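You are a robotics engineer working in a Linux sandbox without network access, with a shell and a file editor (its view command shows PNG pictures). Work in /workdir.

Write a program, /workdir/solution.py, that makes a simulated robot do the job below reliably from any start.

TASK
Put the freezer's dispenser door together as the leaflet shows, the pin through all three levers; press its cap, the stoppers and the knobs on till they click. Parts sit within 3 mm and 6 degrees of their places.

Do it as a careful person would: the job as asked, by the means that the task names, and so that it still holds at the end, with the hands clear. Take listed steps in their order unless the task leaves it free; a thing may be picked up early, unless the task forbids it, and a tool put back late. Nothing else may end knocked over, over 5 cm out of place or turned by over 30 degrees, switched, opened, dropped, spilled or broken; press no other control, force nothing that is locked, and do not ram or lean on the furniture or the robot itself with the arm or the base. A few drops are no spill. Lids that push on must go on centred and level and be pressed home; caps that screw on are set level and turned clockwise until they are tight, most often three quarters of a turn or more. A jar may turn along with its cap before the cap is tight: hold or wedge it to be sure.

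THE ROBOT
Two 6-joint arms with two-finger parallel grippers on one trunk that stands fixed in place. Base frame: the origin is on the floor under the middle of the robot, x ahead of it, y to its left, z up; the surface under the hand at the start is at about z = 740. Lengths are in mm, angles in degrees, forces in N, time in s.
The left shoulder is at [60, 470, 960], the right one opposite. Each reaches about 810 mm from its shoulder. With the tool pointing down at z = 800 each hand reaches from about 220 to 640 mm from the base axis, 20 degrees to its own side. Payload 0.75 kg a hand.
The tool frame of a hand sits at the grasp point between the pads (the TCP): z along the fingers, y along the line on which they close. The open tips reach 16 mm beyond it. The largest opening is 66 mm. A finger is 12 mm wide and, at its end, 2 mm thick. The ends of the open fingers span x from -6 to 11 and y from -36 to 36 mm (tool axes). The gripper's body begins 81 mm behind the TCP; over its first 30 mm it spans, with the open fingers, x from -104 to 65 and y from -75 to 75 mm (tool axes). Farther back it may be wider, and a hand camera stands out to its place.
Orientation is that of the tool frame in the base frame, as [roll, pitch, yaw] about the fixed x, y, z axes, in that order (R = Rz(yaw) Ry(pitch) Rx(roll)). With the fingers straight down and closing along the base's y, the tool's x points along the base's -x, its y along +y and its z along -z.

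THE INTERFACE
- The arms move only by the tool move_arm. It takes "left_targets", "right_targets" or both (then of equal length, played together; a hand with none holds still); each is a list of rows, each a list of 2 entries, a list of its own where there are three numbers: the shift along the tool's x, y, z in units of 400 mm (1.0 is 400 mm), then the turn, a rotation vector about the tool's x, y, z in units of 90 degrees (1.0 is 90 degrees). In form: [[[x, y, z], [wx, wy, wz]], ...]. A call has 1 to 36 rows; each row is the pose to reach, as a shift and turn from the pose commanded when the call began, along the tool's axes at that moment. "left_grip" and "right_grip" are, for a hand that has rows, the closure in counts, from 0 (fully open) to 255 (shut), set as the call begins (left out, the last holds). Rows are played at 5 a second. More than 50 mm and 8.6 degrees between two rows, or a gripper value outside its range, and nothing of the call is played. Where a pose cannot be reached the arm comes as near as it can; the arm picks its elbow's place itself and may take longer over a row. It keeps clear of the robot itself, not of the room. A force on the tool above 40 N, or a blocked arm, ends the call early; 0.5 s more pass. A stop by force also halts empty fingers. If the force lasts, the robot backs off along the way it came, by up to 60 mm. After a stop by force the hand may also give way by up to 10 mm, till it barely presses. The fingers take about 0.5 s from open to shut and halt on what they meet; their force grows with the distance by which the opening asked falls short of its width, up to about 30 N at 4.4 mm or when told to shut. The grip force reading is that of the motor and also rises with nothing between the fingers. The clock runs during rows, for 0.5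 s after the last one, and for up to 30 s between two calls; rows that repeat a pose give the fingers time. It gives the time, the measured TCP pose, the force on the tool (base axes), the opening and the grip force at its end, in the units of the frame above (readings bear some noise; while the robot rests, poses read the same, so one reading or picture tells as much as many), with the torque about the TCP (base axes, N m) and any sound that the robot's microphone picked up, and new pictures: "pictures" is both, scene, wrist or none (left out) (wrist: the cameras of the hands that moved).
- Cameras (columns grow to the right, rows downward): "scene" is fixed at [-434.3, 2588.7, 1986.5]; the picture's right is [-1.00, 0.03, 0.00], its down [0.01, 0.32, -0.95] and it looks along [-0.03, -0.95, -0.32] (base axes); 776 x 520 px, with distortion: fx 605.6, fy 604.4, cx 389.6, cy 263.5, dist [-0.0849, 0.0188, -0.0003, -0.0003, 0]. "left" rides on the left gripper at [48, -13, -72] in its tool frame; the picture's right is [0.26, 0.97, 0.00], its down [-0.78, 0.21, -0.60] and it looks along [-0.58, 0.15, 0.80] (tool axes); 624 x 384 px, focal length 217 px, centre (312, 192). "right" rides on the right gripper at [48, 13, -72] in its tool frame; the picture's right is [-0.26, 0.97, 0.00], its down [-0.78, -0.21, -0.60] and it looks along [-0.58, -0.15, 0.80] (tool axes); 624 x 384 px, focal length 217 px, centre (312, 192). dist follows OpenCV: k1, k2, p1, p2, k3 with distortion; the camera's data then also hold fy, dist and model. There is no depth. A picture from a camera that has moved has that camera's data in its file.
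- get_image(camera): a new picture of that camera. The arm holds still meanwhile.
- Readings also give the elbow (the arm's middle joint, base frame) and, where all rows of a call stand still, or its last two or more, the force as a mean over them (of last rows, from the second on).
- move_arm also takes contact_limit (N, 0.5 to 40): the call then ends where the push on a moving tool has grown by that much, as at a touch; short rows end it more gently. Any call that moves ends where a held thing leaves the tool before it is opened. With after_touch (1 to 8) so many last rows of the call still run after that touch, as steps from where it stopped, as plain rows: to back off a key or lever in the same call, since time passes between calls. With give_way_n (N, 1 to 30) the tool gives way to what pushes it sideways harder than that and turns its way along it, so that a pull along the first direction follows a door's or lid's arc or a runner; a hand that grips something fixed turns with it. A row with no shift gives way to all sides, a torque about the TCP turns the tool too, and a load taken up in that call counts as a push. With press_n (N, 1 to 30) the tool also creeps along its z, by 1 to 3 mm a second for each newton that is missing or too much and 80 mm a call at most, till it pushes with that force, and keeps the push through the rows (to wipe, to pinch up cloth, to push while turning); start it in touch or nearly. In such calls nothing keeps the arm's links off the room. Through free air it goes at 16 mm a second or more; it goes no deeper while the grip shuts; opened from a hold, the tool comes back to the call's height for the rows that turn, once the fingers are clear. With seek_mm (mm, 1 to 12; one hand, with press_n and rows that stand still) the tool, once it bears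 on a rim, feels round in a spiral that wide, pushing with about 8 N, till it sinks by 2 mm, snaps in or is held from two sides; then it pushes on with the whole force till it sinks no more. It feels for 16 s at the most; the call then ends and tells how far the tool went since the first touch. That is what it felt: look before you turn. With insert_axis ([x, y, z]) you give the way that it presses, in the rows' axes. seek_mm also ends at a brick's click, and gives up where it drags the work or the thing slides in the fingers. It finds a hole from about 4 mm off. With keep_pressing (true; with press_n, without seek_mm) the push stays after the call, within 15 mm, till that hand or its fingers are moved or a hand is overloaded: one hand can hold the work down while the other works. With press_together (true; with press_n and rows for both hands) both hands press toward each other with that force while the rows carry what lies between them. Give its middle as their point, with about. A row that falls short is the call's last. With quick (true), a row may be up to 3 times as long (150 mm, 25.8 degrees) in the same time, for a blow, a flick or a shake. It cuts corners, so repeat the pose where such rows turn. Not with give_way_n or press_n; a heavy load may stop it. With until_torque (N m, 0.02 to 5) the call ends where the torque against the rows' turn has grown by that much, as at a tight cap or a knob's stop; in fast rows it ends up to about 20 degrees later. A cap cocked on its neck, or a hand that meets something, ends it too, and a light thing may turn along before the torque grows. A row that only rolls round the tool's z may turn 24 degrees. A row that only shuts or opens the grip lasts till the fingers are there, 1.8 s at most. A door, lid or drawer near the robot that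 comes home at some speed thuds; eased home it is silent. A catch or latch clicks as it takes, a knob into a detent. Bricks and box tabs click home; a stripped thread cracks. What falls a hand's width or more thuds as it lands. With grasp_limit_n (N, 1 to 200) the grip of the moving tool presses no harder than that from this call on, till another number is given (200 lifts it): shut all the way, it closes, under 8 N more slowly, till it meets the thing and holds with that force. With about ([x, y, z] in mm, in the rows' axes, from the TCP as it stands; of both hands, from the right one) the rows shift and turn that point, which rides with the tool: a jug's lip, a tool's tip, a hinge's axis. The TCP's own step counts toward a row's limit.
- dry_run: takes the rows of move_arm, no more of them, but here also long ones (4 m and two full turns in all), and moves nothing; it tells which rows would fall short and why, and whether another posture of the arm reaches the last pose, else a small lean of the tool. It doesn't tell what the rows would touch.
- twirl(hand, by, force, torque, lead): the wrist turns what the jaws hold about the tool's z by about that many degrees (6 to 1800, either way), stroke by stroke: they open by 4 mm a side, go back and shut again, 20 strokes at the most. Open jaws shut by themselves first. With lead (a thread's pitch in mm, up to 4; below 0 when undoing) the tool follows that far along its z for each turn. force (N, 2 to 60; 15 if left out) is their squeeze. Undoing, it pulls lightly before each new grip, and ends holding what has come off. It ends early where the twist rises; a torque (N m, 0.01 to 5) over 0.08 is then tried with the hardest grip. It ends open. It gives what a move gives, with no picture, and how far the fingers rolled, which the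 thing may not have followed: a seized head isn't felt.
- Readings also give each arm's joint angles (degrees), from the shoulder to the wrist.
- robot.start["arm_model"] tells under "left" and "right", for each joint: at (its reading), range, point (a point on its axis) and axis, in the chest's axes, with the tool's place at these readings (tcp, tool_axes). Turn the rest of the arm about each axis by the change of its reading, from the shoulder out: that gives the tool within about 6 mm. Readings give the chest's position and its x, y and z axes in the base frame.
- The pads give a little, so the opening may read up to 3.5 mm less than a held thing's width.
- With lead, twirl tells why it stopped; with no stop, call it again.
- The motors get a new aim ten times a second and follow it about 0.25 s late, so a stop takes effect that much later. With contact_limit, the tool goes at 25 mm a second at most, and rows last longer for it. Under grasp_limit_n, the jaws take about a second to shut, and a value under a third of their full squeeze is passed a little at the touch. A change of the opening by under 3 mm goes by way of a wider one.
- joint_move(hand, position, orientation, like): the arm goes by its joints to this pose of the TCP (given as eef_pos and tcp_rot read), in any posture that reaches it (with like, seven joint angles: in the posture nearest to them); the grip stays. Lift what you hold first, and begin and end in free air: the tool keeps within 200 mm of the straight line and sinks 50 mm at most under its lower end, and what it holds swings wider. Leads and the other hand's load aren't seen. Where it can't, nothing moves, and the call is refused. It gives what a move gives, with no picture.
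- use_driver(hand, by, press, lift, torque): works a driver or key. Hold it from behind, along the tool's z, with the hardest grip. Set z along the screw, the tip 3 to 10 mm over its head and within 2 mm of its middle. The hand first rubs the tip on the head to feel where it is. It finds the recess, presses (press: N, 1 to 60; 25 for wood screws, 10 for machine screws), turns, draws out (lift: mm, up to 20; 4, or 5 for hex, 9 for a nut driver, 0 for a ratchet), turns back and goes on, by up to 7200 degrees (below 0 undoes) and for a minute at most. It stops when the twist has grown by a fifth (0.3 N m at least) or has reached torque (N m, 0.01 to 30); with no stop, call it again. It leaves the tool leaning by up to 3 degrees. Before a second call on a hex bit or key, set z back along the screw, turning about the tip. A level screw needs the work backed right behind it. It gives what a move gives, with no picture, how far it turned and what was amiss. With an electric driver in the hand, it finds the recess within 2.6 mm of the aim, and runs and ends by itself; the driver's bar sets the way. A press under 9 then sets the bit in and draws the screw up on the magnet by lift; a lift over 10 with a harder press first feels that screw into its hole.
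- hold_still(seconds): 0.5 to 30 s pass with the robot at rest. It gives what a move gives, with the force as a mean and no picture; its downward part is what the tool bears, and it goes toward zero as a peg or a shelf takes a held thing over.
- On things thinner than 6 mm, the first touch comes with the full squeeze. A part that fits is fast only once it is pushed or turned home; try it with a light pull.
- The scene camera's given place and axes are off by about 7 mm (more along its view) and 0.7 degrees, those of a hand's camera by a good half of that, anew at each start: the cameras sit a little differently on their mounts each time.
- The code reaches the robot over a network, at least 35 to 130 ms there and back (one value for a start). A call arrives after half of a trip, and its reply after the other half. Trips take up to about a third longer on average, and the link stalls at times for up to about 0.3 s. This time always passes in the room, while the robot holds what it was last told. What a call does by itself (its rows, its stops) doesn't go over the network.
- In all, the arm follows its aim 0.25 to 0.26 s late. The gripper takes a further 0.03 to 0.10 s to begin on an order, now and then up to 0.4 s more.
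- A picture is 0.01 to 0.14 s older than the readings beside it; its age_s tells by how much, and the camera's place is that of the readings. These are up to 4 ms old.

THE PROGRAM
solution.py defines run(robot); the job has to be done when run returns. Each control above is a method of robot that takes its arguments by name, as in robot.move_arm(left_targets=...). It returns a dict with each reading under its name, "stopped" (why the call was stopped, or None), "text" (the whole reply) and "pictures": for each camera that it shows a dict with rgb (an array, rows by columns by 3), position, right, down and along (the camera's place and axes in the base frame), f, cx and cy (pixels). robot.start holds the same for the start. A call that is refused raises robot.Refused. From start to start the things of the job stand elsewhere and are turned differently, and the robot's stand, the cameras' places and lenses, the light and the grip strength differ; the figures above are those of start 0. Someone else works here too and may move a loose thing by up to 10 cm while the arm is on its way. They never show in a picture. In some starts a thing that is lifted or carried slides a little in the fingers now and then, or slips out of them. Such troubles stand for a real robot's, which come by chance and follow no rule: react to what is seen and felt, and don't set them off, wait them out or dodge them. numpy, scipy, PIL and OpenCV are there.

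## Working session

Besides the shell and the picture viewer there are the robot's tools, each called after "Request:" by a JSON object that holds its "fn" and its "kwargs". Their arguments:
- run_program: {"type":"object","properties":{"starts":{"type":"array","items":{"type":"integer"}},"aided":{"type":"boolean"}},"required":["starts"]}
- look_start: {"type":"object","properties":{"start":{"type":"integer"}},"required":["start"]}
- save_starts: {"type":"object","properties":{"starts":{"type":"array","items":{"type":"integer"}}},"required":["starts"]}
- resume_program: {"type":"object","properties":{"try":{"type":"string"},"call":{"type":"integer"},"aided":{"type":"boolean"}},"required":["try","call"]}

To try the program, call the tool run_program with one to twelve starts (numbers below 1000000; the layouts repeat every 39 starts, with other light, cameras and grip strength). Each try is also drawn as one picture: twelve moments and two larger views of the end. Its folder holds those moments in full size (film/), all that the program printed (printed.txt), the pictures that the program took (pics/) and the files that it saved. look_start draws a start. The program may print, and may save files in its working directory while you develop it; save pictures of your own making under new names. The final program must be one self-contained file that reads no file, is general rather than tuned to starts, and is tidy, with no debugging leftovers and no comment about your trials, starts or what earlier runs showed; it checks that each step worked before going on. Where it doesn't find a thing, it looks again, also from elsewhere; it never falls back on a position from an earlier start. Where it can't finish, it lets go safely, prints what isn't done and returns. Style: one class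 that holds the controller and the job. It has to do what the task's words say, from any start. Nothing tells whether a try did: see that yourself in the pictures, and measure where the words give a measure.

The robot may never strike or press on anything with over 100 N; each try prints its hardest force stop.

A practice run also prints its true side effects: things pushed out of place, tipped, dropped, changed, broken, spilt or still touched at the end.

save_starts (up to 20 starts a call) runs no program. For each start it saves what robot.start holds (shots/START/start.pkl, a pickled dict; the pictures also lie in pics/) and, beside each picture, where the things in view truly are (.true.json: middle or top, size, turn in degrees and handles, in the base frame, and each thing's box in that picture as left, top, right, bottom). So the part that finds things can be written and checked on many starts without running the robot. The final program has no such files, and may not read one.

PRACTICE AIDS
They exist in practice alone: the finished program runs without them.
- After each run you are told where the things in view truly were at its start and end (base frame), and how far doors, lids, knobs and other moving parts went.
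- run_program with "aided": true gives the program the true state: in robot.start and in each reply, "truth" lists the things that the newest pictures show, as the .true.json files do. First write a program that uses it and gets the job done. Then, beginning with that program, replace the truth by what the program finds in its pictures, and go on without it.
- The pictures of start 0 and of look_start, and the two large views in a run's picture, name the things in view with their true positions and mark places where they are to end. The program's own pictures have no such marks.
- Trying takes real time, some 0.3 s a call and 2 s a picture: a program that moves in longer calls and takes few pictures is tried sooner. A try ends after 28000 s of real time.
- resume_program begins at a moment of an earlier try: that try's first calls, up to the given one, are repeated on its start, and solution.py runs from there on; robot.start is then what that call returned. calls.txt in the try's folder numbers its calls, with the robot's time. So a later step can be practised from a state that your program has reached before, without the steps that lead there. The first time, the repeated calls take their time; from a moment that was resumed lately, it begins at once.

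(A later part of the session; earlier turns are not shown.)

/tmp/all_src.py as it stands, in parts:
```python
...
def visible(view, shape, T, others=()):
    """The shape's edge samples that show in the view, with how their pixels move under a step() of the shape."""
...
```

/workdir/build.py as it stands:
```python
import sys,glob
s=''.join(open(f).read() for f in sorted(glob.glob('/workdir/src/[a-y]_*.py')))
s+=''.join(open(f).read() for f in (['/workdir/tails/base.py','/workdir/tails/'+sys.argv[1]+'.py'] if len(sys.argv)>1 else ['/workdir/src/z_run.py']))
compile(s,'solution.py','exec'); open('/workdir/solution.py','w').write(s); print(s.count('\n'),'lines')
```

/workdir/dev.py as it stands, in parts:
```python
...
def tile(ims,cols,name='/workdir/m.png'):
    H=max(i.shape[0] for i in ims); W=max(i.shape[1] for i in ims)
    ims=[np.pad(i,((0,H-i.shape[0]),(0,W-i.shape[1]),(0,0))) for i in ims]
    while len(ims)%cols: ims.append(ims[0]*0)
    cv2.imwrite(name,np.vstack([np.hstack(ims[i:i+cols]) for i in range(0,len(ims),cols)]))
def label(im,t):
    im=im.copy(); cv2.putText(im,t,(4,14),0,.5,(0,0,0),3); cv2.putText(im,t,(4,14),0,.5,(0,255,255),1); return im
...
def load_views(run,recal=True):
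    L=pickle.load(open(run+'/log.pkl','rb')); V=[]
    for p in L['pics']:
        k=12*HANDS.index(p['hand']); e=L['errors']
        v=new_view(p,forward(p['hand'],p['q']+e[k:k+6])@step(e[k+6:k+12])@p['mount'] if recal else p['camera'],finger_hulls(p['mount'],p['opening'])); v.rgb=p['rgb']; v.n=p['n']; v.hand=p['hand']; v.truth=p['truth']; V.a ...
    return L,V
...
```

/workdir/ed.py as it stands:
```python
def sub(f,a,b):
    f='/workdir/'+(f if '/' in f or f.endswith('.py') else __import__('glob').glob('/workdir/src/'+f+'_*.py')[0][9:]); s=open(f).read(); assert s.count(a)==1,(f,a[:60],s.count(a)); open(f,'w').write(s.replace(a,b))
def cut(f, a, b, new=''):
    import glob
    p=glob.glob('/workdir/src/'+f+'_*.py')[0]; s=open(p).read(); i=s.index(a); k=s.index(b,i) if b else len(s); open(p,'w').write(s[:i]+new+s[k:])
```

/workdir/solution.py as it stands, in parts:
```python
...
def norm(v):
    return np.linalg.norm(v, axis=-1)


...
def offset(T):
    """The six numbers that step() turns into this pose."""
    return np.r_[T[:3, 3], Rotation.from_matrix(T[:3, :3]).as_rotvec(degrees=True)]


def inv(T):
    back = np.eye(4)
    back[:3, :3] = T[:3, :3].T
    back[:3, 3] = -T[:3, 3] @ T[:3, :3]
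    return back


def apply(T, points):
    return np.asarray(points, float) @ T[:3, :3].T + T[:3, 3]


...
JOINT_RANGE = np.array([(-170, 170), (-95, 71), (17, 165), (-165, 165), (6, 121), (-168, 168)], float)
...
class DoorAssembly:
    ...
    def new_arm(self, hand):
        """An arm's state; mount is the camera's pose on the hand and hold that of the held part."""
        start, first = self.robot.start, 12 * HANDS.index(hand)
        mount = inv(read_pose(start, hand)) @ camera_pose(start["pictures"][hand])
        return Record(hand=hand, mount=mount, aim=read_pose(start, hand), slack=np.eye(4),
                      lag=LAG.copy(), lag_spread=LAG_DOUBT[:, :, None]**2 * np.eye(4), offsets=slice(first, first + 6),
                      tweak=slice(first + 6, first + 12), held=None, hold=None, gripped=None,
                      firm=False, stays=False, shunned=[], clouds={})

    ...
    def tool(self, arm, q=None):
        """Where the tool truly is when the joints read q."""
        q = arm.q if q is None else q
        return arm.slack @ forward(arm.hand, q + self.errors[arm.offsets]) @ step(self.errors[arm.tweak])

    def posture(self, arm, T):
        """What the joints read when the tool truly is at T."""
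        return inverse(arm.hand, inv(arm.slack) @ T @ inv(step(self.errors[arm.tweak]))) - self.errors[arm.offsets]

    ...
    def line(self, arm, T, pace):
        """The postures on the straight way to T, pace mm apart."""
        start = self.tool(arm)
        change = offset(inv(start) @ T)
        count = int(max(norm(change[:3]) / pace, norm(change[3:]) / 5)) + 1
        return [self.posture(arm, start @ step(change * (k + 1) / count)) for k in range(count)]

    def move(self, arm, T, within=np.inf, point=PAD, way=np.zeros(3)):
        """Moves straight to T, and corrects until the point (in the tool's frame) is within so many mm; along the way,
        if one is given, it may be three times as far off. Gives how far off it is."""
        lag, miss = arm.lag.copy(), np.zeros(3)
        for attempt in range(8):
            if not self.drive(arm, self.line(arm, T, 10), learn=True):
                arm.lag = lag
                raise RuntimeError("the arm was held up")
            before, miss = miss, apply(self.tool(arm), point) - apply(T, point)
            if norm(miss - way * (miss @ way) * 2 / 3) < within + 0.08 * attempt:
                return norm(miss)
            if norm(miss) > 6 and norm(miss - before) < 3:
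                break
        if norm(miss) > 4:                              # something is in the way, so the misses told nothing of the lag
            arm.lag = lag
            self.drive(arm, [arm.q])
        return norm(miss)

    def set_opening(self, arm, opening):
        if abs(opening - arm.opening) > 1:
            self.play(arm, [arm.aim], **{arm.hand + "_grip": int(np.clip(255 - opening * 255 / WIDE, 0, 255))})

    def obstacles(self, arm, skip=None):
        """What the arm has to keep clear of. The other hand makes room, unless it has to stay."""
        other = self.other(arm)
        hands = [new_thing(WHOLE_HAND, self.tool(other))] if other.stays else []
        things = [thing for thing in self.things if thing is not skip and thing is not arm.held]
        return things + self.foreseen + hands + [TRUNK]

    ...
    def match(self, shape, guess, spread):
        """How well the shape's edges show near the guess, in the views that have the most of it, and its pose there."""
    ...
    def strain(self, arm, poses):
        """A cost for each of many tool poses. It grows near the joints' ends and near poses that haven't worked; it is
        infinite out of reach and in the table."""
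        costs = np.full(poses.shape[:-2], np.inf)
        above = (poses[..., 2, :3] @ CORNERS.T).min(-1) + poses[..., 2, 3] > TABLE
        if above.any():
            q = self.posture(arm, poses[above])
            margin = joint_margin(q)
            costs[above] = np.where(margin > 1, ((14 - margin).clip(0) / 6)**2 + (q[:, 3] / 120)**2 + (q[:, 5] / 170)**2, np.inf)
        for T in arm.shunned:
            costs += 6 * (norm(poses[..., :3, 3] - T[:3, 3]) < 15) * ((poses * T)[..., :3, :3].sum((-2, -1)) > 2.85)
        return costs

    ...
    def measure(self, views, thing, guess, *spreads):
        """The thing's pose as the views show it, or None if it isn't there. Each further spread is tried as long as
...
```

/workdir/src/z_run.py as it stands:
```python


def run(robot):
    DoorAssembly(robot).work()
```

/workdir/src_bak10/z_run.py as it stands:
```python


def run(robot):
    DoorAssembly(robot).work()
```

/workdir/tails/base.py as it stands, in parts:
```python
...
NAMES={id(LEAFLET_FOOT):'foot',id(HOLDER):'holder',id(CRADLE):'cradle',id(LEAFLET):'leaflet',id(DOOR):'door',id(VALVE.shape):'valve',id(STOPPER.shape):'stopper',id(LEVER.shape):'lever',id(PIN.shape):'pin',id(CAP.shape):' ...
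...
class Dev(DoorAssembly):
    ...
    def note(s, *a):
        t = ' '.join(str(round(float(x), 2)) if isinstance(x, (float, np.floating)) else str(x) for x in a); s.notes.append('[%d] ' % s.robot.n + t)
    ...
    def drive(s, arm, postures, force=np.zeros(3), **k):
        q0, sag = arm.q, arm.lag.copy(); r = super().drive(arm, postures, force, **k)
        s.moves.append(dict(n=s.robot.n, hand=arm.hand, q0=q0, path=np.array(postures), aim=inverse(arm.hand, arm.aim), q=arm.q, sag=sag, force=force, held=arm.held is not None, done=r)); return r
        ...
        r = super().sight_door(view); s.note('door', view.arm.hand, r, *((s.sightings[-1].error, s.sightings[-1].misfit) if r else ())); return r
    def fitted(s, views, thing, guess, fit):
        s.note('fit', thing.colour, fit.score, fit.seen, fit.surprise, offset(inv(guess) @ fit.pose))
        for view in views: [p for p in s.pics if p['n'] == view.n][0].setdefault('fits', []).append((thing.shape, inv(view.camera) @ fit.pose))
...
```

```bash
cd /workdir && cat > /tmp/e41.py <<'EOF'
import re, glob
from ed import sub, cut
for f in glob.glob('/workdir/src/*.py'):
    s=open(f).read()
    s=''.join(l for l in s.splitlines(True) if not re.match(r"\s*self\.(note\(|fitted\(|dbg)", l))
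    open(f,'w').write(s)
cut('e', "        lag, miss = arm.lag.copy(), np.zeros(3)\n", "    def set_opening", '''        lag, miss = arm.lag.copy(), np.zeros(3)
        for attempt in range(8):
            stopped = not self.drive(arm, self.line(arm, T, 10), learn=True)
            before, miss = miss, apply(self.tool(arm), point) - apply(T, point)
            if stopped:
                self.give_up(arm, T, lag)
                raise RuntimeError("the arm was held up")
            if norm(miss - way * (miss @ way) * 2 / 3) < within + 0.08 * attempt:
                return norm(miss)
            if norm(miss) > 6 and norm(miss - before) < 3:
                break
        if norm(miss) > 4:
            self.give_up(arm, T, lag)
        return norm(miss)

    def give_up(self, arm, T, lag):
        """Stops pushing toward T. The misses told nothing of the lag then, but they may tell how far down the
        shoulder goes."""
        wanted = self.posture(arm, T)[1]
        if wanted > max(JOINT_RANGE[1, 1] - 6, arm.q[1] + 0.7):
            arm.stoop = min(arm.stoop, max(arm.q[1], wanted - 2) - 0.3)
        arm.lag = lag
        self.drive(arm, [arm.q])

''')
sub('e', "firm=False, stays=False, shunned=[], clouds={})", "firm=False, stays=False, stoop=np.inf, shunned=[], clouds={})")
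sub('g', """            costs[above] = np.where(margin > 1, ((14 - margin).clip(0) / 6)**2 + (q[:, 3] / 120)**2 + (q[:, 5] / 170)**2, np.inf)
""", """            cost = ((14 - margin).clip(0) / 6)**2 + (q[:, 3] / 120)**2 + (q[:, 5] / 170)**2 + 15 * (q[:, 1] > arm.stoop)
            costs[above] = np.where(margin > 1, cost, np.inf)
""")
sub('tails/base.py', """    def fitted(s, views""", """    def measure(s, views, thing, guess, *spreads):
        real = globals()['locate']
        def spy(*a): fit = real(*a); s.fitted(views, thing, guess, fit); return fit
        globals()['locate'] = spy
        try: return super().measure(views, thing, guess, *spreads)
        finally: globals()['locate'] = real
    def set_opening(s, arm, opening):
        super().set_opening(arm, opening)
        if opening == 0: s.note('GRIP', arm.opening, arm.q)
    def move(s, arm, T, *a, **k):
        r = super().move(arm, T, *a, **k)
        if r > 3 and a: s.note('MISS', r, offset(inv(T) @ s.tool(arm)), arm.q, 'stoop', arm.stoop)
        return r
    def push(s, arm, goal, way, most, *a):
        n, c = s.robot.n, s.clicks; r = super().push(arm, goal, way, most, *a); s.note('push', most, 'calls', s.robot.n - n, 'missing', r, 'click' * (s.clicks - c), (s.tool(arm) - goal)[:3, 3]); return r
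    def sweep(s, arm, part, stroke, start):
        s.note('SWEEP', part.colour, stroke, s.posture(arm, start @ inv(arm.hold))); return super().sweep(arm, part, stroke, start)
    def inspect(s, arm, task):
        r = super().inspect(arm, task); s.note('RESULT', task.name, r, task.clicked); return r
    def best_match(s, shape, *a):
        r = super().best_match(shape, *a); s.note(' BEST', NAMES[id(shape)], r is not None and r[:3, 3]); return r
    def fitted(s, views""")
EOF
PYTHONPATH=$PYTHONPATH:/workdir python /tmp/e41.py && python build.py && python -m pyflakes solution.py 2>&1 | head; awk 'length>125' solution.py | wc -l; grep -n "note(\|fitted\|dbg\|NAMES" src/*.py; python - <<'EOF'
import re,ast
s=open('/workdir/solution.py').read(); t=ast.parse(s)
names=set()
for n in ast.walk(t):
    if isinstance(n,ast.FunctionDef): names.add(n.name)
for n in t.body:
    if isinstance(n,ast.Assign):
        for x in ast.walk(n):
            if isinstance(x,ast.Name) and isinstance(x.ctx,ast.Store): names.add(x.id)
print([n for n in names if len(re.findall(r'\b'+n+r'\b',s))<2])
print(len(s),'chars')
EOF
grep -n "number\b\|NUMBERS" solution.py
```

```text
1936 lines
python3.13: No module named pyflakes
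4
['__init__', 'run']
101281 chars
292:NUMBERS = itertools.count()
402:    return Record(number=next(NUMBERS), shape=shape, pose=T, kind=kind, colour=colour, seat=None,
```

```bash
cd /workdir && export OMP_NUM_THREADS=1 && cat > /tmp/e42.py <<'EOF'
from ed import sub, cut
sub('c', '''"""Something on the table; seat is its place on the door once it is there."""''', '''"""Something on the table; its number tells it from its like, and seat is its place on the door once it is there."""''')
EOF
PYTHONPATH=$PYTHONPATH:/workdir python /tmp/e42.py; awk 'length>125 {print FILENAME": "FNR": "length}' src/*.py; timeout 400 python fake.py start0 2>&1 | tail -5; python build.py full
```

```text
src/c_parts.py: 157: 128
src/g_plan.py: 130: 127
src/g_plan.py: 171: 127
src/h_skill.py: 36: 129
start0 vL0 vL0 vL1 sL2 sR2 lL0 lL0 lL1 pR5 cL4 kR1 kR0 kR0 margin 7.3 117 90s
2060 lines
```

Request:
{"fn": "run_program", "kwargs": {"starts": [151,152,153,154,155,221,171,184], "aided": true}}

```text
start 151: the program ran to its end; ended at 942 s after 522 calls; force stops 0; side effects: none; picture: runs/031_start151/film.png
truly, at the start (base frame, mm): draw valve middle [354.0, 254.0, 784.0], turned -69.0 degrees; draw lever middle [413.0, 134.0, 785.0], turned -141.0 degrees; draw lever middle [412.0, 27.0, 785.0], turned 107.0 degrees; draw valve middle [501.0, 86.0, 784.0], turned -44.0 degrees; draw lever middle [329.0, -68.0, 785.0], turned -29.0 degrees; pivot pin middle [295.0, -376.0, 762.0], turned 0.0 degrees; lever knob middle [708.0, -350.0, 761.0], turned 88.0 degrees; lever knob middle [535.0, -221.0, 761.0], turned 69.0 degrees; prime stopper middle [390.0, -352.0, 764.0], turned 1.0 degrees; prime stopper middle [517.0, -410.0, 764.0], turned -53.0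 degrees; pin cap middle [346.0, 117.0, 752.0], turned 140.0 degrees; dispenser door middle [419.0, -150.0, 809.0], turned -90.0 degrees
truly, at the end (base frame, mm): draw valve middle [420.0, -205.0, 828.0], turned -141.0 degrees; draw lever middle [402.0, -205.0, 891.0], turned -90.0 degrees; twist valve middle [420.0, -150.0, 828.0], turned -176.0 degrees; draw lever middle [401.0, -149.0, 891.0], turned -91.0 degrees; draw valve middle [420.0, -95.0, 828.0], turned -68.0 degrees; draw lever middle [401.0, -94.0, 891.0], turned -90.0 degrees; pivot pin middle [386.0, -155.0, 857.0], turned -180.0 degrees; lever knob middle [393.0, -94.0, 942.0], turned -68.0 degrees; lever knob middle [393.0, -149.0, 942.0], turned 120.0 degrees; lever knob middle [394.0, -205.0, 942.0], turned 141.0 degrees; prime stopper middle [428.0, -66.0, 840.0], turned 41.0 degrees; prime stopper middle [428.0, -234.0, 840.0], turned -125.0 degrees; pin cap middle [386.0, -60.0, 857.0], turned -180.0 degrees; dispenser door middle [419.0, -150.0, 809.0], turned -90.0 degrees
The door is put together.
off: 0 0 0 0 0 1 1 2 1 1 1 1 0
calls 522 pics 113 cpu 236

start 152: the program ran to its end; ended at 1053 s after 571 calls; force stops 0; side effects: none; picture: runs/031_start152/film.png
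truly, at the start (base frame, mm): draw valve middle [440.0, 107.0, 784.0], turned 18.0 degrees; draw lever middle [423.0, 169.0, 785.0], turned 161.0 degrees; twist valve middle [403.0, 267.0, 784.0], turned -89.0 degrees; draw lever middle [312.0, 307.0, 785.0], turned -180.0 degrees; draw valve middle [559.0, 137.0, 784.0], turned 76.0 degrees; draw lever middle [292.0, -185.0, 785.0], turned -42.0 degrees; pivot pin middle [345.0, -326.0, 762.0], turned 0.0 degrees; lever knob middle [706.0, -258.0, 761.0], turned -133.0 degrees; lever knob middle [619.0, -44.0, 761.0], turned -40.0 degrees; lever knob middle [408.0, -299.0, 761.0], turned 121.0 degrees; prime stopper middle [470.0, -537.0, 764.0], turned 101.0 degrees; prime stopper middle [485.0, -577.0, 764.0], turned 108.0 degrees; pin cap middle [382.0, 81.0, 752.0], turned 76.0 degrees; dispenser door middle [469.0, -100.0, 809.0], turned -90.0 degrees
truly, at the end (base frame, mm): draw valve middle [470.0, -154.0, 828.0], turned -22.0 degrees; draw lever middle [452.0, -99.0, 891.0], turned -90.0 degrees; twist valve middle [470.0, -100.0, 828.0], turned 151.0 degrees; draw lever middle [451.0, -154.0, 891.0], turned -90.0 degrees; draw valve middle [470.0, -45.0, 828.0], turned 44.0 degrees; draw lever middle [452.0, -44.0, 891.0], turned -90.0 degrees; pivot pin middle [436.0, -105.0, 857.0], turned 0.0 degrees; lever knob middle [444.0, -44.0, 942.0], turned -103.0 degrees; lever knob middle [444.0, -99.0, 942.0], turned -88.0 degrees; lever knob middle [443.0, -154.0, 942.0], turned 139.0 degrees; prime stopper middle [478.0, -184.0, 840.0], turned 45.0 degrees; prime stopper middle [478.0, -16.0, 840.0], turned -148.0 degrees; pin cap middle [436.0, -10.0, 857.0], turned -180.0 degrees; dispenser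 door middle [469.0, -100.0, 809.0], turned -90.0 degrees
The door is put together.
off: 0 0 1 0 0 2 2 1 1 1 1 1 1
calls 571 pics 119 cpu 187

start 153: the program ran to its end; ended at 672 s after 333 calls; force stops 0; side effects: fd lever is still touched; picture: runs/031_start153/film.png
truly, at the start (base frame, mm): draw valve middle [287.0, 43.0, 784.0], turned 110.0 degrees; draw lever middle [510.0, 249.0, 785.0], turned -121.0 degrees; twist valve middle [381.0, 282.0, 784.0], turned 50.0 degrees; draw lever middle [373.0, 359.0, 785.0], turned 16.0 degrees; draw valve middle [493.0, 185.0, 784.0], turned 69.0 degrees; draw lever middle [560.0, 110.0, 785.0], turned -137.0 degrees; pivot pin middle [295.0, -276.0, 762.0], turned 0.0 degrees; lever knob middle [548.0, -102.0, 761.0], turned 150.0 degrees; lever knob middle [352.0, -252.0, 761.0], turned -103.0 degrees; lever knob middle [522.0, -210.0, 761.0], turned -4.0 degrees; prime stopper middle [522.0, -356.0, 764.0], turned 150.0 degrees; prime stopper middle [237.0, -336.0, 764.0], turned -163.0 degrees; dispenser door middle [419.0, -50.0, 809.0], turned -90.0 degrees
truly, at the end (base frame, mm): draw lever middle [401.0, 6.0, 891.0], turned -89.0 degrees; draw lever middle [374.0, 355.0, 785.0], turned 31.0 degrees; draw valve middle [420.0, 6.0, 828.0], turned 38.0 degrees; draw lever middle [402.0, -49.0, 891.0], turned -90.0 degrees; pivot pin middle [295.0, -276.0, 762.0], turned 0.0 degrees; lever knob middle [548.0, -102.0, 761.0], turned 150.0 degrees; lever knob middle [352.0, -252.0, 761.0], turned -103.0 degrees; lever knob middle [522.0, -210.0, 761.0], turned -4.0 degrees; prime stopper middle [428.0, -134.0, 840.0], turned 133.0 degrees; dispenser door middle [419.0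, -50.0, 809.0], turned -90.0 degrees; ring binder middle [720.0, -630.0, 899.0], turned -90.0 degrees
right lever: there is no room to set the part down
right lever: there is no room to set the part down
right lever: there is no room to set the part down
right lever: there is no room to set the part down
right lever: there is no room to set the part down
right lever: there is no room to set the part down
left hand: there is no room to set the part down
Not done: right lever, pin, cap, cream knob, pink knob, brown knob
off: 1 1 1 0 0 1 2 ? ? ? ? ? ?
calls 333 pics 67 cpu 189

start 154: the program ran to its end; ended at 1134 s after 602 calls; force stops 0; side effects: none; picture: runs/031_start154/film.png
truly, at the start (base frame, mm): draw valve middle [364.0, 303.0, 784.0], turned -140.0 degrees; draw lever middle [329.0, 46.0, 785.0], turned 146.0 degrees; twist valve middle [442.0, 394.0, 784.0], turned 13.0 degrees; draw lever middle [339.0, 391.0, 785.0], turned 124.0 degrees; draw valve middle [357.0, 212.0, 784.0], turned -39.0 degrees; draw lever middle [388.0, 12.0, 785.0], turned -177.0 degrees; pivot pin middle [345.0, -176.0, 762.0], turned 0.0 degrees; lever knob middle [555.0, -156.0, 761.0], turned 122.0 degrees; lever knob middle [567.0, -328.0, 761.0], turned 56.0 degrees; lever knob middle [444.0, -382.0, 761.0], turned 11.0 degrees; prime stopper middle [393.0, -154.0, 764.0], turned -34.0 degrees; prime stopper middle [597.0, -228.0, 764.0], turned -120.0 degrees; pin cap middle [587.0, 302.0, 752.0], turned 110.0 degrees; dispenser door middle [469.0, 50.0, 809.0], turned -90.0 degrees
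truly, at the end (base frame, mm): draw valve middle [470.0, 104.0, 828.0], turned -132.0 degrees; draw lever middle [452.0, 104.0, 891.0], turned -90.0 degrees; twist valve middle [471.0, 49.0, 828.0], turned -2.0 degrees; draw lever middle [452.0, -5.0, 891.0], turned -90.0 degrees; draw valve middle [471.0, -5.0, 828.0], turned -90.0 degrees; draw lever middle [452.0, 49.0, 891.0], turned -90.0 degrees; pivot pin middle [436.0, 45.0, 857.0], turned 0.0 degrees; lever knob middle [444.0, 104.0, 942.0], turned 174.0 degrees; lever knob middle [444.0, 49.0, 942.0], turned 116.0 degrees; lever knob middle [444.0, -5.0, 942.0], turned 73.0 degrees; prime stopper middle [478.0, -34.0, 840.0], turned -58.0 degrees; pin cap middle [436.0, 140.0, 857.0], turned -180.0 degrees
right valve: the part slipped out of the fingers
right valve: the part slipped out of the fingers
The door is put together.
off: 1 1 1 0 0 2 2 2 1 1 1 1 0
calls 602 pics 142 cpu 253

start 155: the program ran to its end; ended at 1060 s after 588 calls; force stops 0; side effects: none; picture: runs/031_start155/film.png
truly, at the start (base frame, mm): draw valve middle [462.0, 206.0, 784.0], turned -118.0 degrees; draw lever middle [596.0, 275.0, 785.0], turned 55.0 degrees; twist valve middle [588.0, 138.0, 784.0], turned 93.0 degrees; draw lever middle [542.0, 67.0, 785.0], turned -45.0 degrees; draw valve middle [454.0, 352.0, 784.0], turned -77.0 degrees; draw lever middle [282.0, 39.0, 785.0], turned 53.0 degrees; pivot pin middle [296.0, -276.0, 762.0], turned 0.0 degrees; lever knob middle [594.0, -340.0, 761.0], turned -118.0 degrees; lever knob middle [518.0, -144.0, 761.0], turned -13.0 degrees; prime stopper middle [549.0, -192.0, 764.0], turned 37.0 degrees; prime stopper middle [385.0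, -386.0, 764.0], turned 50.0 degrees; pin cap middle [570.0, -129.0, 752.0], turned 0.0 degrees; dispenser door middle [419.0, -50.0, 809.0], turned -90.0 degrees; leaflet middle [725.0, 17.0, 873.0], turned -87.0 degrees
truly, at the end (base frame, mm): draw valve middle [420.0, 5.0, 828.0], turned -148.0 degrees; draw lever middle [402.0, -104.0, 891.0], turned -89.0 degrees; twist valve middle [420.0, -49.0, 828.0], turned 61.0 degrees; draw lever middle [402.0, 5.0, 891.0], turned -90.0 degrees; draw valve middle [420.0, -105.0, 828.0], turned -148.0 degrees; draw lever middle [402.0, -50.0, 891.0], turned -90.0 degrees; pivot pin middle [386.0, -55.0, 857.0], turned 0.0 degrees; lever knob middle [394.0, 5.0, 942.0], turned 73.0 degrees; lever knob middle [394.0, -50.0, 942.0], turned -77.0 degrees; lever knob middle [394.0, -104.0, 942.0], turned -108.0 degrees; prime stopper middle [428.0, 34.0, 840.0], turned 85.0 degrees; prime stopper middle [428.0, -134.0, 840.0], turned -30.0 degrees; pin cap middle [386.0, 40.0, 857.0], turned 180.0 degrees; ring binder middle [720.0, -630.0, 899.0], turned -90.0 degrees
cap: the part isn't where it was
The door is put together.
off: 0 1 0 0 0 2 2 2 1 1 0 0 1
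calls 588 pics 128 cpu 214

start 221: the program ran to its end; ended at 1538 s after 781 calls; force stops 1, the hardest at 40 N; side effects: none; picture: runs/031_start221/film.png
truly, at the start (base frame, mm): draw valve middle [424.0, 134.0, 784.0], turned 135.0 degrees; draw lever middle [377.0, 215.0, 785.0], turned -110.0 degrees; twist valve middle [414.0, 55.0, 784.0], turned -159.0 degrees; draw lever middle [402.0, 400.0, 785.0], turned -106.0 degrees; draw valve middle [680.0, 276.0, 784.0], turned -165.0 degrees; draw lever middle [597.0, 230.0, 785.0], turned 99.0 degrees; pivot pin middle [396.0, -276.0, 762.0], turned 0.0 degrees; lever knob middle [631.0, -113.0, 761.0], turned 125.0 degrees; lever knob middle [651.0, -50.0, 761.0], turned 55.0 degrees; lever knob middle [612.0, -397.0, 761.0], turned 18.0 degrees; prime stopper middle [349.0, -124.0, 764.0], turned 151.0 degrees; prime stopper middle [603.0, 21.0, 764.0], turned -101.0 degrees; pin cap middle [482.0, 192.0, 752.0], turned 92.0 degrees; dispenser door middle [519.0, -50.0, 809.0], turned -90.0 degrees
truly, at the end (base frame, mm): draw valve middle [520.0, -105.0, 828.0], turned 78.0 degrees; draw lever middle [503.0, -50.0, 891.0], turned -90.0 degrees; twist valve middle [520.0, -50.0, 828.0], turned 170.0 degrees; draw lever middle [503.0, -105.0, 891.0], turned -90.0 degrees; draw valve middle [520.0, 5.0, 828.0], turned -164.0 degrees; draw lever middle [502.0, 5.0, 891.0], turned -90.0 degrees; pivot pin middle [486.0, -55.0, 857.0], turned 0.0 degrees; lever knob middle [494.0, 5.0, 942.0], turned 94.0 degrees; lever knob middle [494.0, -50.0, 942.0], turned 76.0 degrees; lever knob middle [495.0, -105.0, 942.0], turned 52.0 degrees; prime stopper middle [528.0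, 34.0, 840.0], turned 133.0 degrees; pin cap middle [486.0, 40.0, 857.0], turned -180.0 degrees
right stopper: the fingers missed the part
left lever: the arm was held up
The door is put together.
off: 0 0 0 0 0 2 3 3 1 1 0 0 1
calls 781 pics 164 cpu 374

start 171: the program ran to its end; ended at 1080 s after 600 calls; force stops 0; side effects: none; picture: runs/031_start171/film.png
truly, at the start (base frame, mm): draw valve middle [742.0, 285.0, 784.0], turned -6.0 degrees; draw lever middle [471.0, 401.0, 785.0], turned 69.0 degrees; twist valve middle [625.0, 326.0, 784.0], turned -9.0 degrees; draw lever middle [692.0, 235.0, 785.0], turned 90.0 degrees; draw valve middle [351.0, 259.0, 784.0], turned -85.0 degrees; draw lever middle [567.0, 447.0, 785.0], turned -70.0 degrees; pivot pin middle [395.0, -176.0, 762.0], turned 0.0 degrees; lever knob middle [716.0, -325.0, 761.0], turned 163.0 degrees; lever knob middle [614.0, -13.0, 761.0], turned -13.0 degrees; lever knob middle [487.0, -275.0, 761.0], turned -17.0 degrees; prime stopper middle [494.0, -363.0, 764.0], turned -107.0 degrees; prime stopper middle [474.0, -128.0, 764.0], turned -57.0 degrees; pin cap middle [565.0, 369.0, 752.0], turned 50.0 degrees; dispenser door middle [519.0, 50.0, 809.0], turned -90.0 degrees
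truly, at the end (base frame, mm): draw valve middle [520.0, -5.0, 828.0], turned 10.0 degrees; draw lever middle [502.0, 50.0, 891.0], turned -90.0 degrees; twist valve middle [520.0, 49.0, 828.0], turned -16.0 degrees; draw lever middle [503.0, -5.0, 891.0], turned -90.0 degrees; draw valve middle [520.0, 105.0, 828.0], turned -87.0 degrees; draw lever middle [503.0, 105.0, 891.0], turned -90.0 degrees; pivot pin middle [486.0, 45.0, 857.0], turned 0.0 degrees; lever knob middle [495.0, 105.0, 942.0], turned -180.0 degrees; lever knob middle [494.0, 50.0, 942.0], turned -30.0 degrees; lever knob middle [495.0, -5.0, 942.0], turned -25.0 degrees; prime stopper middle [528.0, -34.0, 840.0], turned -42.0 degrees; prime stopper middle [528.0, 134.0, 840.0], turned -142.0 degrees; pin cap middle [486.0, 140.0, 857.0], turned -180.0 degrees
The door is put together.
off: 0 1 0 0 0 3 2 3 1 1 1 0 1
calls 600 pics 125 cpu 251

start 184: the program ran to its end; ended at 1188 s after 653 calls; force stops 0; side effects: none; picture: runs/031_start184/film.png
truly, at the start (base frame, mm): draw valve middle [613.0, 340.0, 784.0], turned -166.0 degrees; draw lever middle [710.0, 467.0, 785.0], turned 101.0 degrees; twist valve middle [404.0, 166.0, 784.0], turned 92.0 degrees; draw lever middle [381.0, 9.0, 785.0], turned -110.0 degrees; draw valve middle [385.0, 462.0, 784.0], turned -142.0 degrees; draw lever middle [507.0, 298.0, 785.0], turned -163.0 degrees; pivot pin middle [395.0, -176.0, 762.0], turned 0.0 degrees; lever knob middle [333.0, -142.0, 761.0], turned 105.0 degrees; lever knob middle [602.0, -156.0, 761.0], turned 163.0 degrees; lever knob middle [488.0, -298.0, 761.0], turned -170.0 degrees; prime stopper middle [638.0, -9.0, 764.0], turned 83.0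 degrees; prime stopper middle [785.0, -341.0, 764.0], turned 12.0 degrees; pin cap middle [607.0, 283.0, 752.0], turned -26.0 degrees; dispenser door middle [519.0, 50.0, 809.0], turned -90.0 degrees
truly, at the end (base frame, mm): draw valve middle [520.0, 106.0, 828.0], turned 178.0 degrees; draw lever middle [502.0, -5.0, 891.0], turned -91.0 degrees; twist valve middle [521.0, 50.0, 828.0], turned 67.0 degrees; draw lever middle [502.0, 51.0, 891.0], turned -90.0 degrees; draw valve middle [520.0, -5.0, 828.0], turned 123.0 degrees; draw lever middle [502.0, 105.0, 891.0], turned -90.0 degrees; lever knob middle [494.0, 105.0, 942.0], turned 128.0 degrees; lever knob middle [494.0, 51.0, 942.0], turned 161.0 degrees; lever knob middle [494.0, -5.0, 942.0], turned -178.0 degrees; prime stopper middle [528.0, 134.0, 840.0], turned 40.0 degrees; prime stopper middle [528.0, -34.0, 840.0], turned 108.0 degrees; pin cap middle [486.0, 141.0, 857.0], turned 180.0 degrees
The door is put together.
off: 1 1 0 0 0 2 2 2 1 1 0 1 0
calls 653 pics 127 cpu 222
```

```bash
cd /workdir; tail -32 runs/031_start153/notes.txt | cut -c1-200; ls runs/031_start153; tail -12 runs/031_start153/texts.txt | cut -c1-200; cat cv2_.py | head -30; cat hc2.py | head -30
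```

```text
[266] push 6 calls 5 missing 0.07  [-0.1 -0.4 -0.2]
[273] push 6 calls 7 missing -1.08  [1.1 0.9 0.7]
[274] door left True [-0.2  0.   0.  -0.1  0.1 -0. ] 0.75
[274] fit steel 0.58 153.55 0.16 [-0.2  0.1 -0.1  0.1 -0.   0.6]
[278] door left True [ 0.  -0.  -0.2 -0.1  0.2 -0. ] 0.77
[278] fit steel 0.61 174.27 0.96 [-0.4  0.7 -0.1 -0.2  0.   0. ]
[278] RESULT left lever [-0.4  0.7 -0.1 -0.2  0.   0. ] False
[278] PLAN steel left 0.47 [549.8 121.8] tilt 20.12 lean 0.17 head -70.86 gap 25 [-5.2 14.6 42.3]
[281] fit steel 0.56 224.47 0.41 [ 1.  -0.2 -0.4 -0.2  0.1 -0.2]
[287] GRIP 11.4 [-31.8  53.7  58.2 -15.   53.8  48.2]
[289] fit steel 0.53 191.63 1.23 [-1.5  0.6  1.1  0.9  0.6  0.4]
[291] door left True [-0.1 -0.1 -0.3  0.   0.1 -0. ] 0.62
[291] fit steel 0.54 193.63 0.3 [ 0.1  0.  -0.1 -0.1 -0.4 -0. ]
[296] door left True [ 0.4 -0.  -0.2 -0.1  0.2  0.1] 0.76
[296] fit steel 0.56 192.66 0.17 [-0.3 -0.1  0.  -0.1  0.1  0.2]
[301] push 6 calls 5 missing -3.15  [3.1 1.5 1. ]
[308] push 6 calls 7 missing -1.1  [1.1 0.7 1.5]
[309] door left True [-0.3  0.1  0.1  0.   0.   0.1] 1.11
[309] fit steel 0.59 156.55 0.35 [-0.3 -0.  -0.  -0.2  0.4 -0.6]
[313] door left True [0.1 0.2 0.1 0.  0.2 0.1] 0.9
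[313] fit steel 0.61 174.05 0.98 [-0.1  0.6  0.   0.   0.5  0. ]
[313] RESULT middle lever [-0.1  0.6  0.   0.   0.5  0. ] False
[313] PLAN steel left 1.9 [377.  343.6] tilt 30.08 lean -0.01 head 81.54 gap 25 [ -3.3 -22.3  38.9]
[316] fit steel 0.53 222.19 0.33 [ 0.4  0.  -0.3  0.2 -0.   0.1]
[321] GRIP 11.4 [ -36.4   27.4  114.9   32.7   57.7 -139.3]
[323] fit steel 0.16 109.02 20.57 [ 3.3 -4.6 -6.7 -5.8 -3.9 -7.5]
[323] fit steel 0.43 47.86 18.09 [ 2.9 -3.7 45.4 -8.8 -8.3  4.6]
[323] RECOVER
[325] RECOVER
[327] RECOVER
[329] RECOVER
[331] RECOVER
calls.txt
cp_map_53.pkl
cp_step0_112.pkl
cp_step1_145.pkl
cp_step2_186.pkl
cp_step3_213.pkl
cp_step4_241.pkl
cp_step5_278.pkl
cp_step6_313.pkl
film
film.png
log.pkl
notes.txt
pics
printed.txt
solution.py
texts.txt
[308] TEXT left joints allow a turn about the tool's z of: [210.0, -130.0]
[310] TEXT left joints allow a turn about the tool's z of: [210.0, -130.0]
[311] TEXT left joints allow a turn about the tool's z of: [210.0, -130.0]
[312] TEXT left joints allow a turn about the tool's z of: [210.0, -130.0]
[314] TEXT left joints allow a turn about the tool's z of: [210.0, -130.0]
[315] TEXT left joints allow a turn about the tool's z of: [310.0, -30.0]
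[317] TEXT left joints allow a turn about the tool's z of: [310.0, -30.0]
[318] TEXT left joints allow a turn about the tool's z of: [310.0, -30.0]
[319] TEXT left joints allow a turn about the tool's z of: [310.0, -30.0]
[320] TEXT left joints allow a turn about the tool's z of: [310.0, -30.0]
[321] TEXT left joints allow a turn about the tool's z of: [310.0, -30.0]
[322] TEXT left joints allow a turn about the tool's z of: [310.0, -40.0]
# cv2_.py RUN x y z FROM TO [n half]: crops round a point from the best views between two calls
from dev import *
L,V=load_views(glob.glob('runs/*'+sys.argv[1])[0]); P=np.array(list(map(float,sys.argv[2:5]))); a,b=map(int,sys.argv[5:7]); ims=[]; half=float(sys.argv[8]) if len(sys.argv)>8 else 70
for v in sorted([v for v in V if a<=v.n<=b],key=lambda v:norm(v.camera[:3,3]-P)):
    l=apply(inv(v.camera),P[None])
    if uncovered(v,l)[0]:
        c=project(v,l)[0]; r=v.f*half/l[0,2]; M=np.array([[-r/160,0,c[0]+r],[0,-r/160,c[1]+r]])
        ims.append(label(cv2.warpAffine(v.rgb[:,:,::-1].copy(),M,(320,320),flags=cv2.WARP_INVERSE_MAP|cv2.INTER_CUBIC),'%d %s %d'%(v.n,v.hand,norm(l[0]))))
tile(ims[:int(sys.argv[7]) if len(sys.argv)>7 else 8],4)
print([t for T in L['truth'][-30:] for t in T or () if norm(t['centre']-P)<60][-1:])
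# hc2.py RUN kind x y FROM TO: hole evidence for an assumed upright part
from dev import *
L,V=load_views(glob.glob('runs/*'+sys.argv[1])[0]); k=globals()[sys.argv[2]]; x,y,a,b=map(float,sys.argv[3:7]); out=[]
for v in V:
    if not a<=v.n<=b: continue
    p=new_thing(k.shape,pose((x,y,TABLE)),k); fit=locate([v],k.shape,p.pose,(4,4,1.2,.3,.3,.1),(),4); p.pose=fit.pose
    if fit.seen>5: out.append('%d %d s%.2f r%.2f |'%(v.n,norm(v.camera[:3,3]-p.pose[:3,3]),fit.score,reversed_end([v],p,[])))
print(*out)
```

```bash
cd /workdir && export OMP_NUM_THREADS=1 && cat dev.py | head -50; cat > fv2.py <<'EOF'
# fv2.py RUN N...: whole views with the fits drawn
from dev import *
L,V=load_views(glob.glob('runs/*'+sys.argv[1])[0]); ims=[]
for n in map(int,sys.argv[2:]):
    v=[v for v in V if v.n==n][0]; p=[p for p in L['pics'] if p['n']==n][0]
    im=cv2.resize(v.rgb[:,:,::-1].copy(),None,fx=2,fy=2,interpolation=cv2.INTER_CUBIC)
    for k,(shape,T) in enumerate(p.get('fits',[])):
        e=visible(v,shape,v.camera@T)
        for c in e.pixel: cv2.circle(im,tuple(np.int32(c*2+.5)),1,[(0,0,255),(0,255,0),(255,0,255)][k%3],-1)
    ims.append(label(im[::-1,::-1].copy(),str(n)))
    print(n,[(t['name'],t['centre'],t.get('tilt'),t.get('yaw')) for t in p['truth'] or () if 'lever' in t['name'] and t['centre'][1]>200])
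tile(ims,1)
EOF
python fv2.py 031_start153 316 323
```

```text
import pickle,glob,sys,time
from scipy.optimize import least_squares
_s=''.join(open(_f).read() for _f in sorted(glob.glob('/workdir/src/[a-y]_*.py'))); open('/tmp/all_src.py','w').write(_s); exec(compile(_s,'/tmp/all_src.py','exec'))
np.set_printoptions(suppress=True,linewidth=200,precision=2)
def read_pose(r,h):
    T=pose(r[h+'_eef_pos']); T[:3,:3]=Rotation.from_euler('xyz',r[h+'_tcp_rot'],degrees=True).as_matrix(); return T
def given(pic):
    T=pose(pic['position']); T[:3,:3]=Rotation.from_matrix(np.array([pic['right'],pic['down'],pic['along']]).T).as_matrix(); return T
def draw(view,items,sc=2,box=None,mask=False,gamma=.7):
    im=cv2.resize(np.clip(getattr(view,'rgb',view.image),0,255).astype(np.uint8)[:,:,::-1],None,fx=sc,fy=sc,interpolation=cv2.INTER_CUBIC)
    im=(255*(im/255.)**gamma).astype(np.uint8)
    for k,(sh,T) in enumerate(items):
        e=visible(view,sh,T,[new_thing(*o) for j,o in enumerate(items) if j!=k])
        for p in e.pixel: cv2.circle(im,tuple(((p+.5)*sc*16-8).astype(int)),10,[(0,255,0),(0,0,255),(0,255,255),(255,0,255)][k%4],-1,cv2.LINE_AA,4)
    if mask: cv2.drawContours(im,cv2.findContours(cv2.resize(view.mask.astype(np.uint8),im.shape[1::-1],interpolation=0),cv2.RETR_LIST,1)[0],-1,(255,0,255),1)
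    im=cv2.rotate(im,cv2.ROTATE_180)
    return im if box is None else im[int(box[1]*sc):int(box[3]*sc),int(box[0]*sc):int(box[2]*sc)]
def tile(ims,cols,name='/workdir/m.png'):
    H=max(i.shape[0] for i in ims); W=max(i.shape[1] for i in ims)
    ims=[np.pad(i,((0,H-i.shape[0]),(0,W-i.shape[1]),(0,0))) for i in ims]
    while len(ims)%cols: ims.append(ims[0]*0)
    cv2.imwrite(name,np.vstack([np.hstack(ims[i:i+cols]) for i in range(0,len(ims),cols)]))
def label(im,t):
    im=im.copy(); cv2.putText(im,t,(4,14),0,.5,(0,0,0),3); cv2.putText(im,t,(4,14),0,.5,(0,255,255),1); return im
def bundle(build,P,free,views,Ts,sigs=(1.5,1,.7,.7),prior=(.01,)*6,psig=3.,eps=.05,groups=None):
    """shape parameters + one pose per group of views; build(P,view)"""
    P=dict(P); Ts=[T.copy() for T in Ts]; P0=dict(P); T0=[T.copy() for T in Ts]; m=len(free); N=m+6*len(Ts); groups=groups or list(range(len(views)))
    for sig in sigs:
        for it in range(2):
            H=np.zeros((N,N)); g=np.zeros(N); stat=[]; cache={}
            for j,v in zip(groups,views):
                key=getattr(v,'key',0)
                if key not in cache: cache[key]=build(P,key),[build({**P,k:P[k]+eps},key) for k in free]
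                sh,alt=cache[key]; T=Ts[j]; e=visible(v,sh,T)
                if len(e.index)<5: continue
                miss,w=match_edges(v,e,sig); sure=w; w=w*e.weight; S=inv(v.camera)@T; eye=inv(S)[:3,3]; J=np.zeros((len(miss),N))
                for k,a in enumerate(alt):
                    if len(a.edges)==len(sh.edges): J[:,k]=np.clip(((project(v,apply(S,outline(a,eye)[0][e.index]))-e.pixel)*e.normal).sum(1)/eps,-10,10)
                J[:,m+6*j:m+6*j+6]=np.einsum('ni,nij->nj',e.normal,e.motion)
                H+=J.T@(J*w[:,None]); g+=J.T@(w*miss); stat.append((len(w),w.sum()/e.weight.sum(),np.sqrt((w*miss**2).sum()/w.sum())))
            pw=np.r_[np.full(m,1/psig**2),np.tile(prior,len(Ts))]
            x0=np.r_[[P0[k]-P[k] for k in free],np.concatenate([offset(inv(T)@t0) for T,t0 in zip(Ts,T0)])]
            d=np.linalg.solve(H+np.diag(pw),g+pw*x0)
            for k,x in zip(free,d): P[k]+=x
            Ts=[T@step(d[m+6*j:][:6]) for j,T in enumerate(Ts)]
    return P,Ts,np.array(stat)
def load_views(run,recal=True):
    L=pickle.load(open(run+'/log.pkl','rb')); V=[]
    for p in L['pics']:
        k=12*HANDS.index(p['hand']); e=L['errors']
316 [('draw lever', [373.0, 359.0, 785.0], 0, 16.0)]
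323 [('draw lever', [372.0, 357.0, 785.0], 0, 32.0)]
```

View /workdir/m.png

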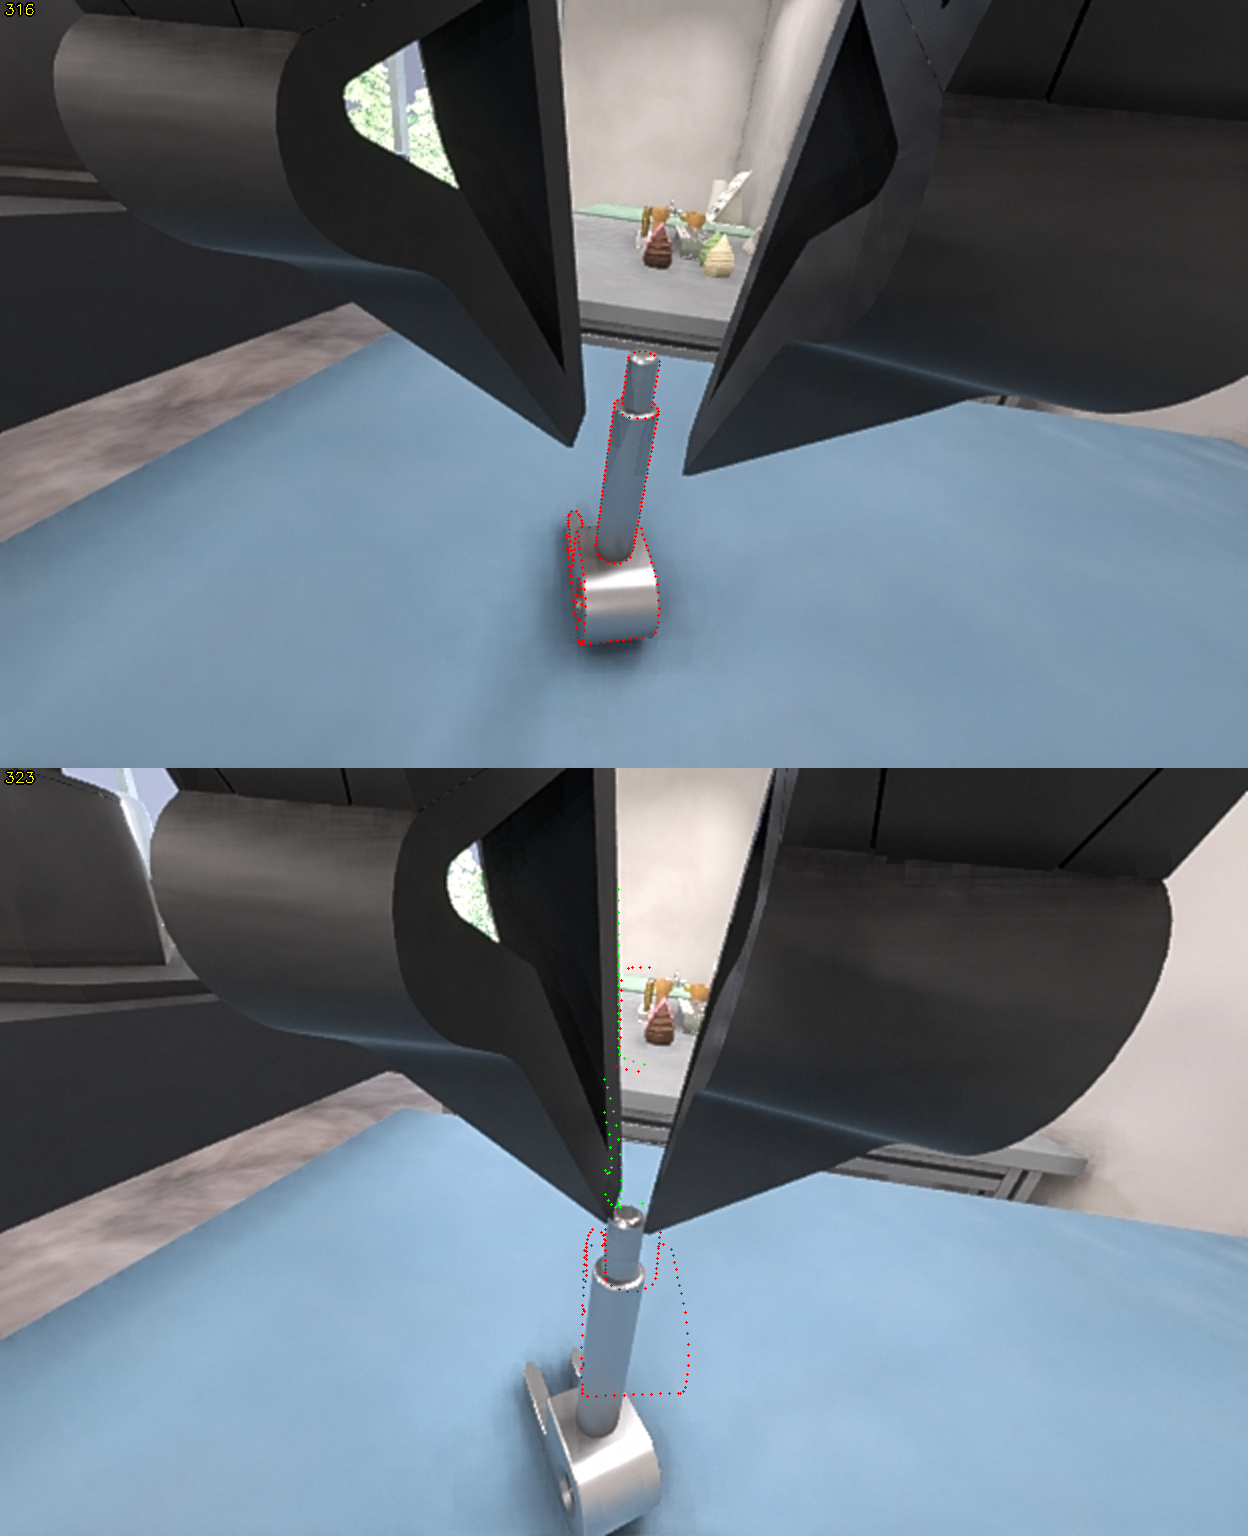

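```bash
cd /workdir && python - <<'EOF'
import glob,re
for d in sorted(glob.glob('runs/02[4-8]_*')+glob.glob('runs/03*')):
    try: L=open(d+'/notes.txt').read().split('\n')
    except: continue
    for i,l in enumerate(L[:-3]):
        if ' fit ' in l and ' fit ' in L[i+1] and l.split()[0]==L[i+1].split()[0] and l.split()[2]==L[i+1].split()[2]:
            a,b=l.split(),L[i+1].split()
            v=[float(x) for x in re.findall(r'-?\d+\.\d*',L[i+1][L[i+1].rindex('['):])]
            if float(a[3])<0.47 and (max(map(abs,v[:3]))>8 or float(b[3])<0.36):
                print(d[5:],'LIFT' if 'GRIP' in L[i-1] else 'hover' if 'PLAN' in L[i-1] else '-',l[:l.rindex('[')],'|',' '.join(b[3:]),'>',L[i+2].split()[1])
EOF
```

```text
024_start88 - [332] fit steel 0.27 317.66 11.06  | 0.53 340.95 11.08 [-15.8 6.6 7.4 9.9 24.5 -1.3] > door
024_start88 LIFT [364] fit steel 0.43 36.0 3.08  | 0.64 44.0 17.9 [ 37.4 -6. 9.5 -2.3 -14.8 0.7] > door
024_start88 - [368] fit steel 0.31 182.28 6.53  | 0.51 172.52 6.5 [-43.9 5.5 2.2 2. 15.9 0.4] > door
024_start92 - [304] fit steel 0.16 135.27 6.7  | 0.21 116.9 20.33 [ 14.7 0. 2.6 0.9 -17.6 -0.8] > RELAY
024_start92 - [308] fit steel 0.11 205.37 6.83  | 0.16 156.63 3.92 [-2.8 -1.5 1. -1.3 1.9 5.6] > push
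025_start91 - [93] fit cream 0.05 60.54 0.11  | 0.12 49.03 7.17 [31.6 35.5 1.3 1.7 -1.7 0. ] > push
028_start136 LIFT [452] fit steel 0.4 37.0 2.86  | 0.61 43.0 19.81 [ 39.3 -5.3 10.3 -1.8 -15.2 0.6] > door
028_start136 - [456] fit steel 0.42 149.9 50.79  | 0.44 147.48 12.34 [-44.1 2.5 6.6 0.4 16.2 1.6] > door
028_start140 LIFT [317] fit steel 0.27 216.77 37.45  | 0.37 229.21 6.87 [ -1.6 -1. -42.1 0.3 0.2 4.1] > RELAY
030_start147 hover [501] fit brown 0.19 77.42 7.17  | 0.12 78.64 0.08 [-2.3 1.6 0.1 -0. -0. -0.2] > RECOVER
030_start150 hover [430] fit green 0.03 60.0 5.15  | 0.14 56.51 15.54 [ 30.3 -24.6 0.7 0. 0. -0. ] > RECOVER
030_start182 - [161] fit steel 0.17 159.93 2.38  | 0.27 239.57 7.52 [-3.1 28.2 0.2 18.2 1.9 -0.1] > push
030_start182 hover [169] fit steel 0.25 264.15 34.27  | 0.31 262.2 10.36 [-2.7 31. 0.7 -0.1 0.3 -3.7] > RECOVER
031_start151 - [333] fit steel 0.43 146.62 17.88  | 0.45 148.82 2.39 [-28.3 5.7 -1.2 1.6 9.4 0.7] > door
031_start153 LIFT [323] fit steel 0.16 109.02 20.57  | 0.43 47.86 18.09 [ 2.9 -3.7 45.4 -8.8 -8.3 4.6] > RECOVER
031_start155 hover [413] fit green 0.0 60.0 0.0  | 0.09 37.92 12.01 [ 5.3 -33.9 0.6 -0. -0. -0. ] > RECOVER
```

```bash
cd /workdir && sed -n 50,70p dev.py; python - <<'EOF'
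import pickle
L=pickle.load(open('/workdir/runs/031_start153/log.pkl','rb'))
for n,name,r in L['log']:
    if 319<=n<=326: print(n,name,r.get('left_grip_width'),r.get('left_finger_force'),r.get('left_eef_pos'),r.get('time'))
EOF
```

```text
        k=12*HANDS.index(p['hand']); e=L['errors']
        v=new_view(p,forward(p['hand'],p['q']+e[k:k+6])@step(e[k+6:k+12])@p['mount'] if recal else p['camera'],finger_hulls(p['mount'],p['opening'])); v.rgb=p['rgb']; v.n=p['n']; v.hand=p['hand']; v.truth=p['truth']; V.append(v)
    return L,V
def ortho(v,z=740,box=(100,1000,-800,700),res=2):
    x,y=np.meshgrid(np.arange(box[1],box[0],-res),np.arange(box[3],box[2],-res),indexing='ij'); P=apply(inv(v.camera),np.stack([x,y,0*x+z],-1)); px=project(v,P)
    return sample(v,px)*uncovered(v,P.reshape(-1,3)).reshape(x.shape)[...,None]
319 move_arm 24.1 0.0 [376.4, 349.4, 790.0] 604.5
320 move_arm 24.1 0.1 [378.0, 349.6, 790.2] 605.8
321 move_arm 11.4 22.0 [377.6, 349.3, 790.2] 607.0
322 move_arm 7.0 22.4 [378.5, 348.8, 846.0] 609.1
323 get_image None None None None
324 joint_move 7.0 22.3 [378.8, 348.7, 846.3] 611.0
325 joint_move 7.0 21.7 [378.8, 348.6, 846.3] 611.8
326 joint_move 7.2 21.4 [379.2, 348.0, 846.2] 626.5
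```

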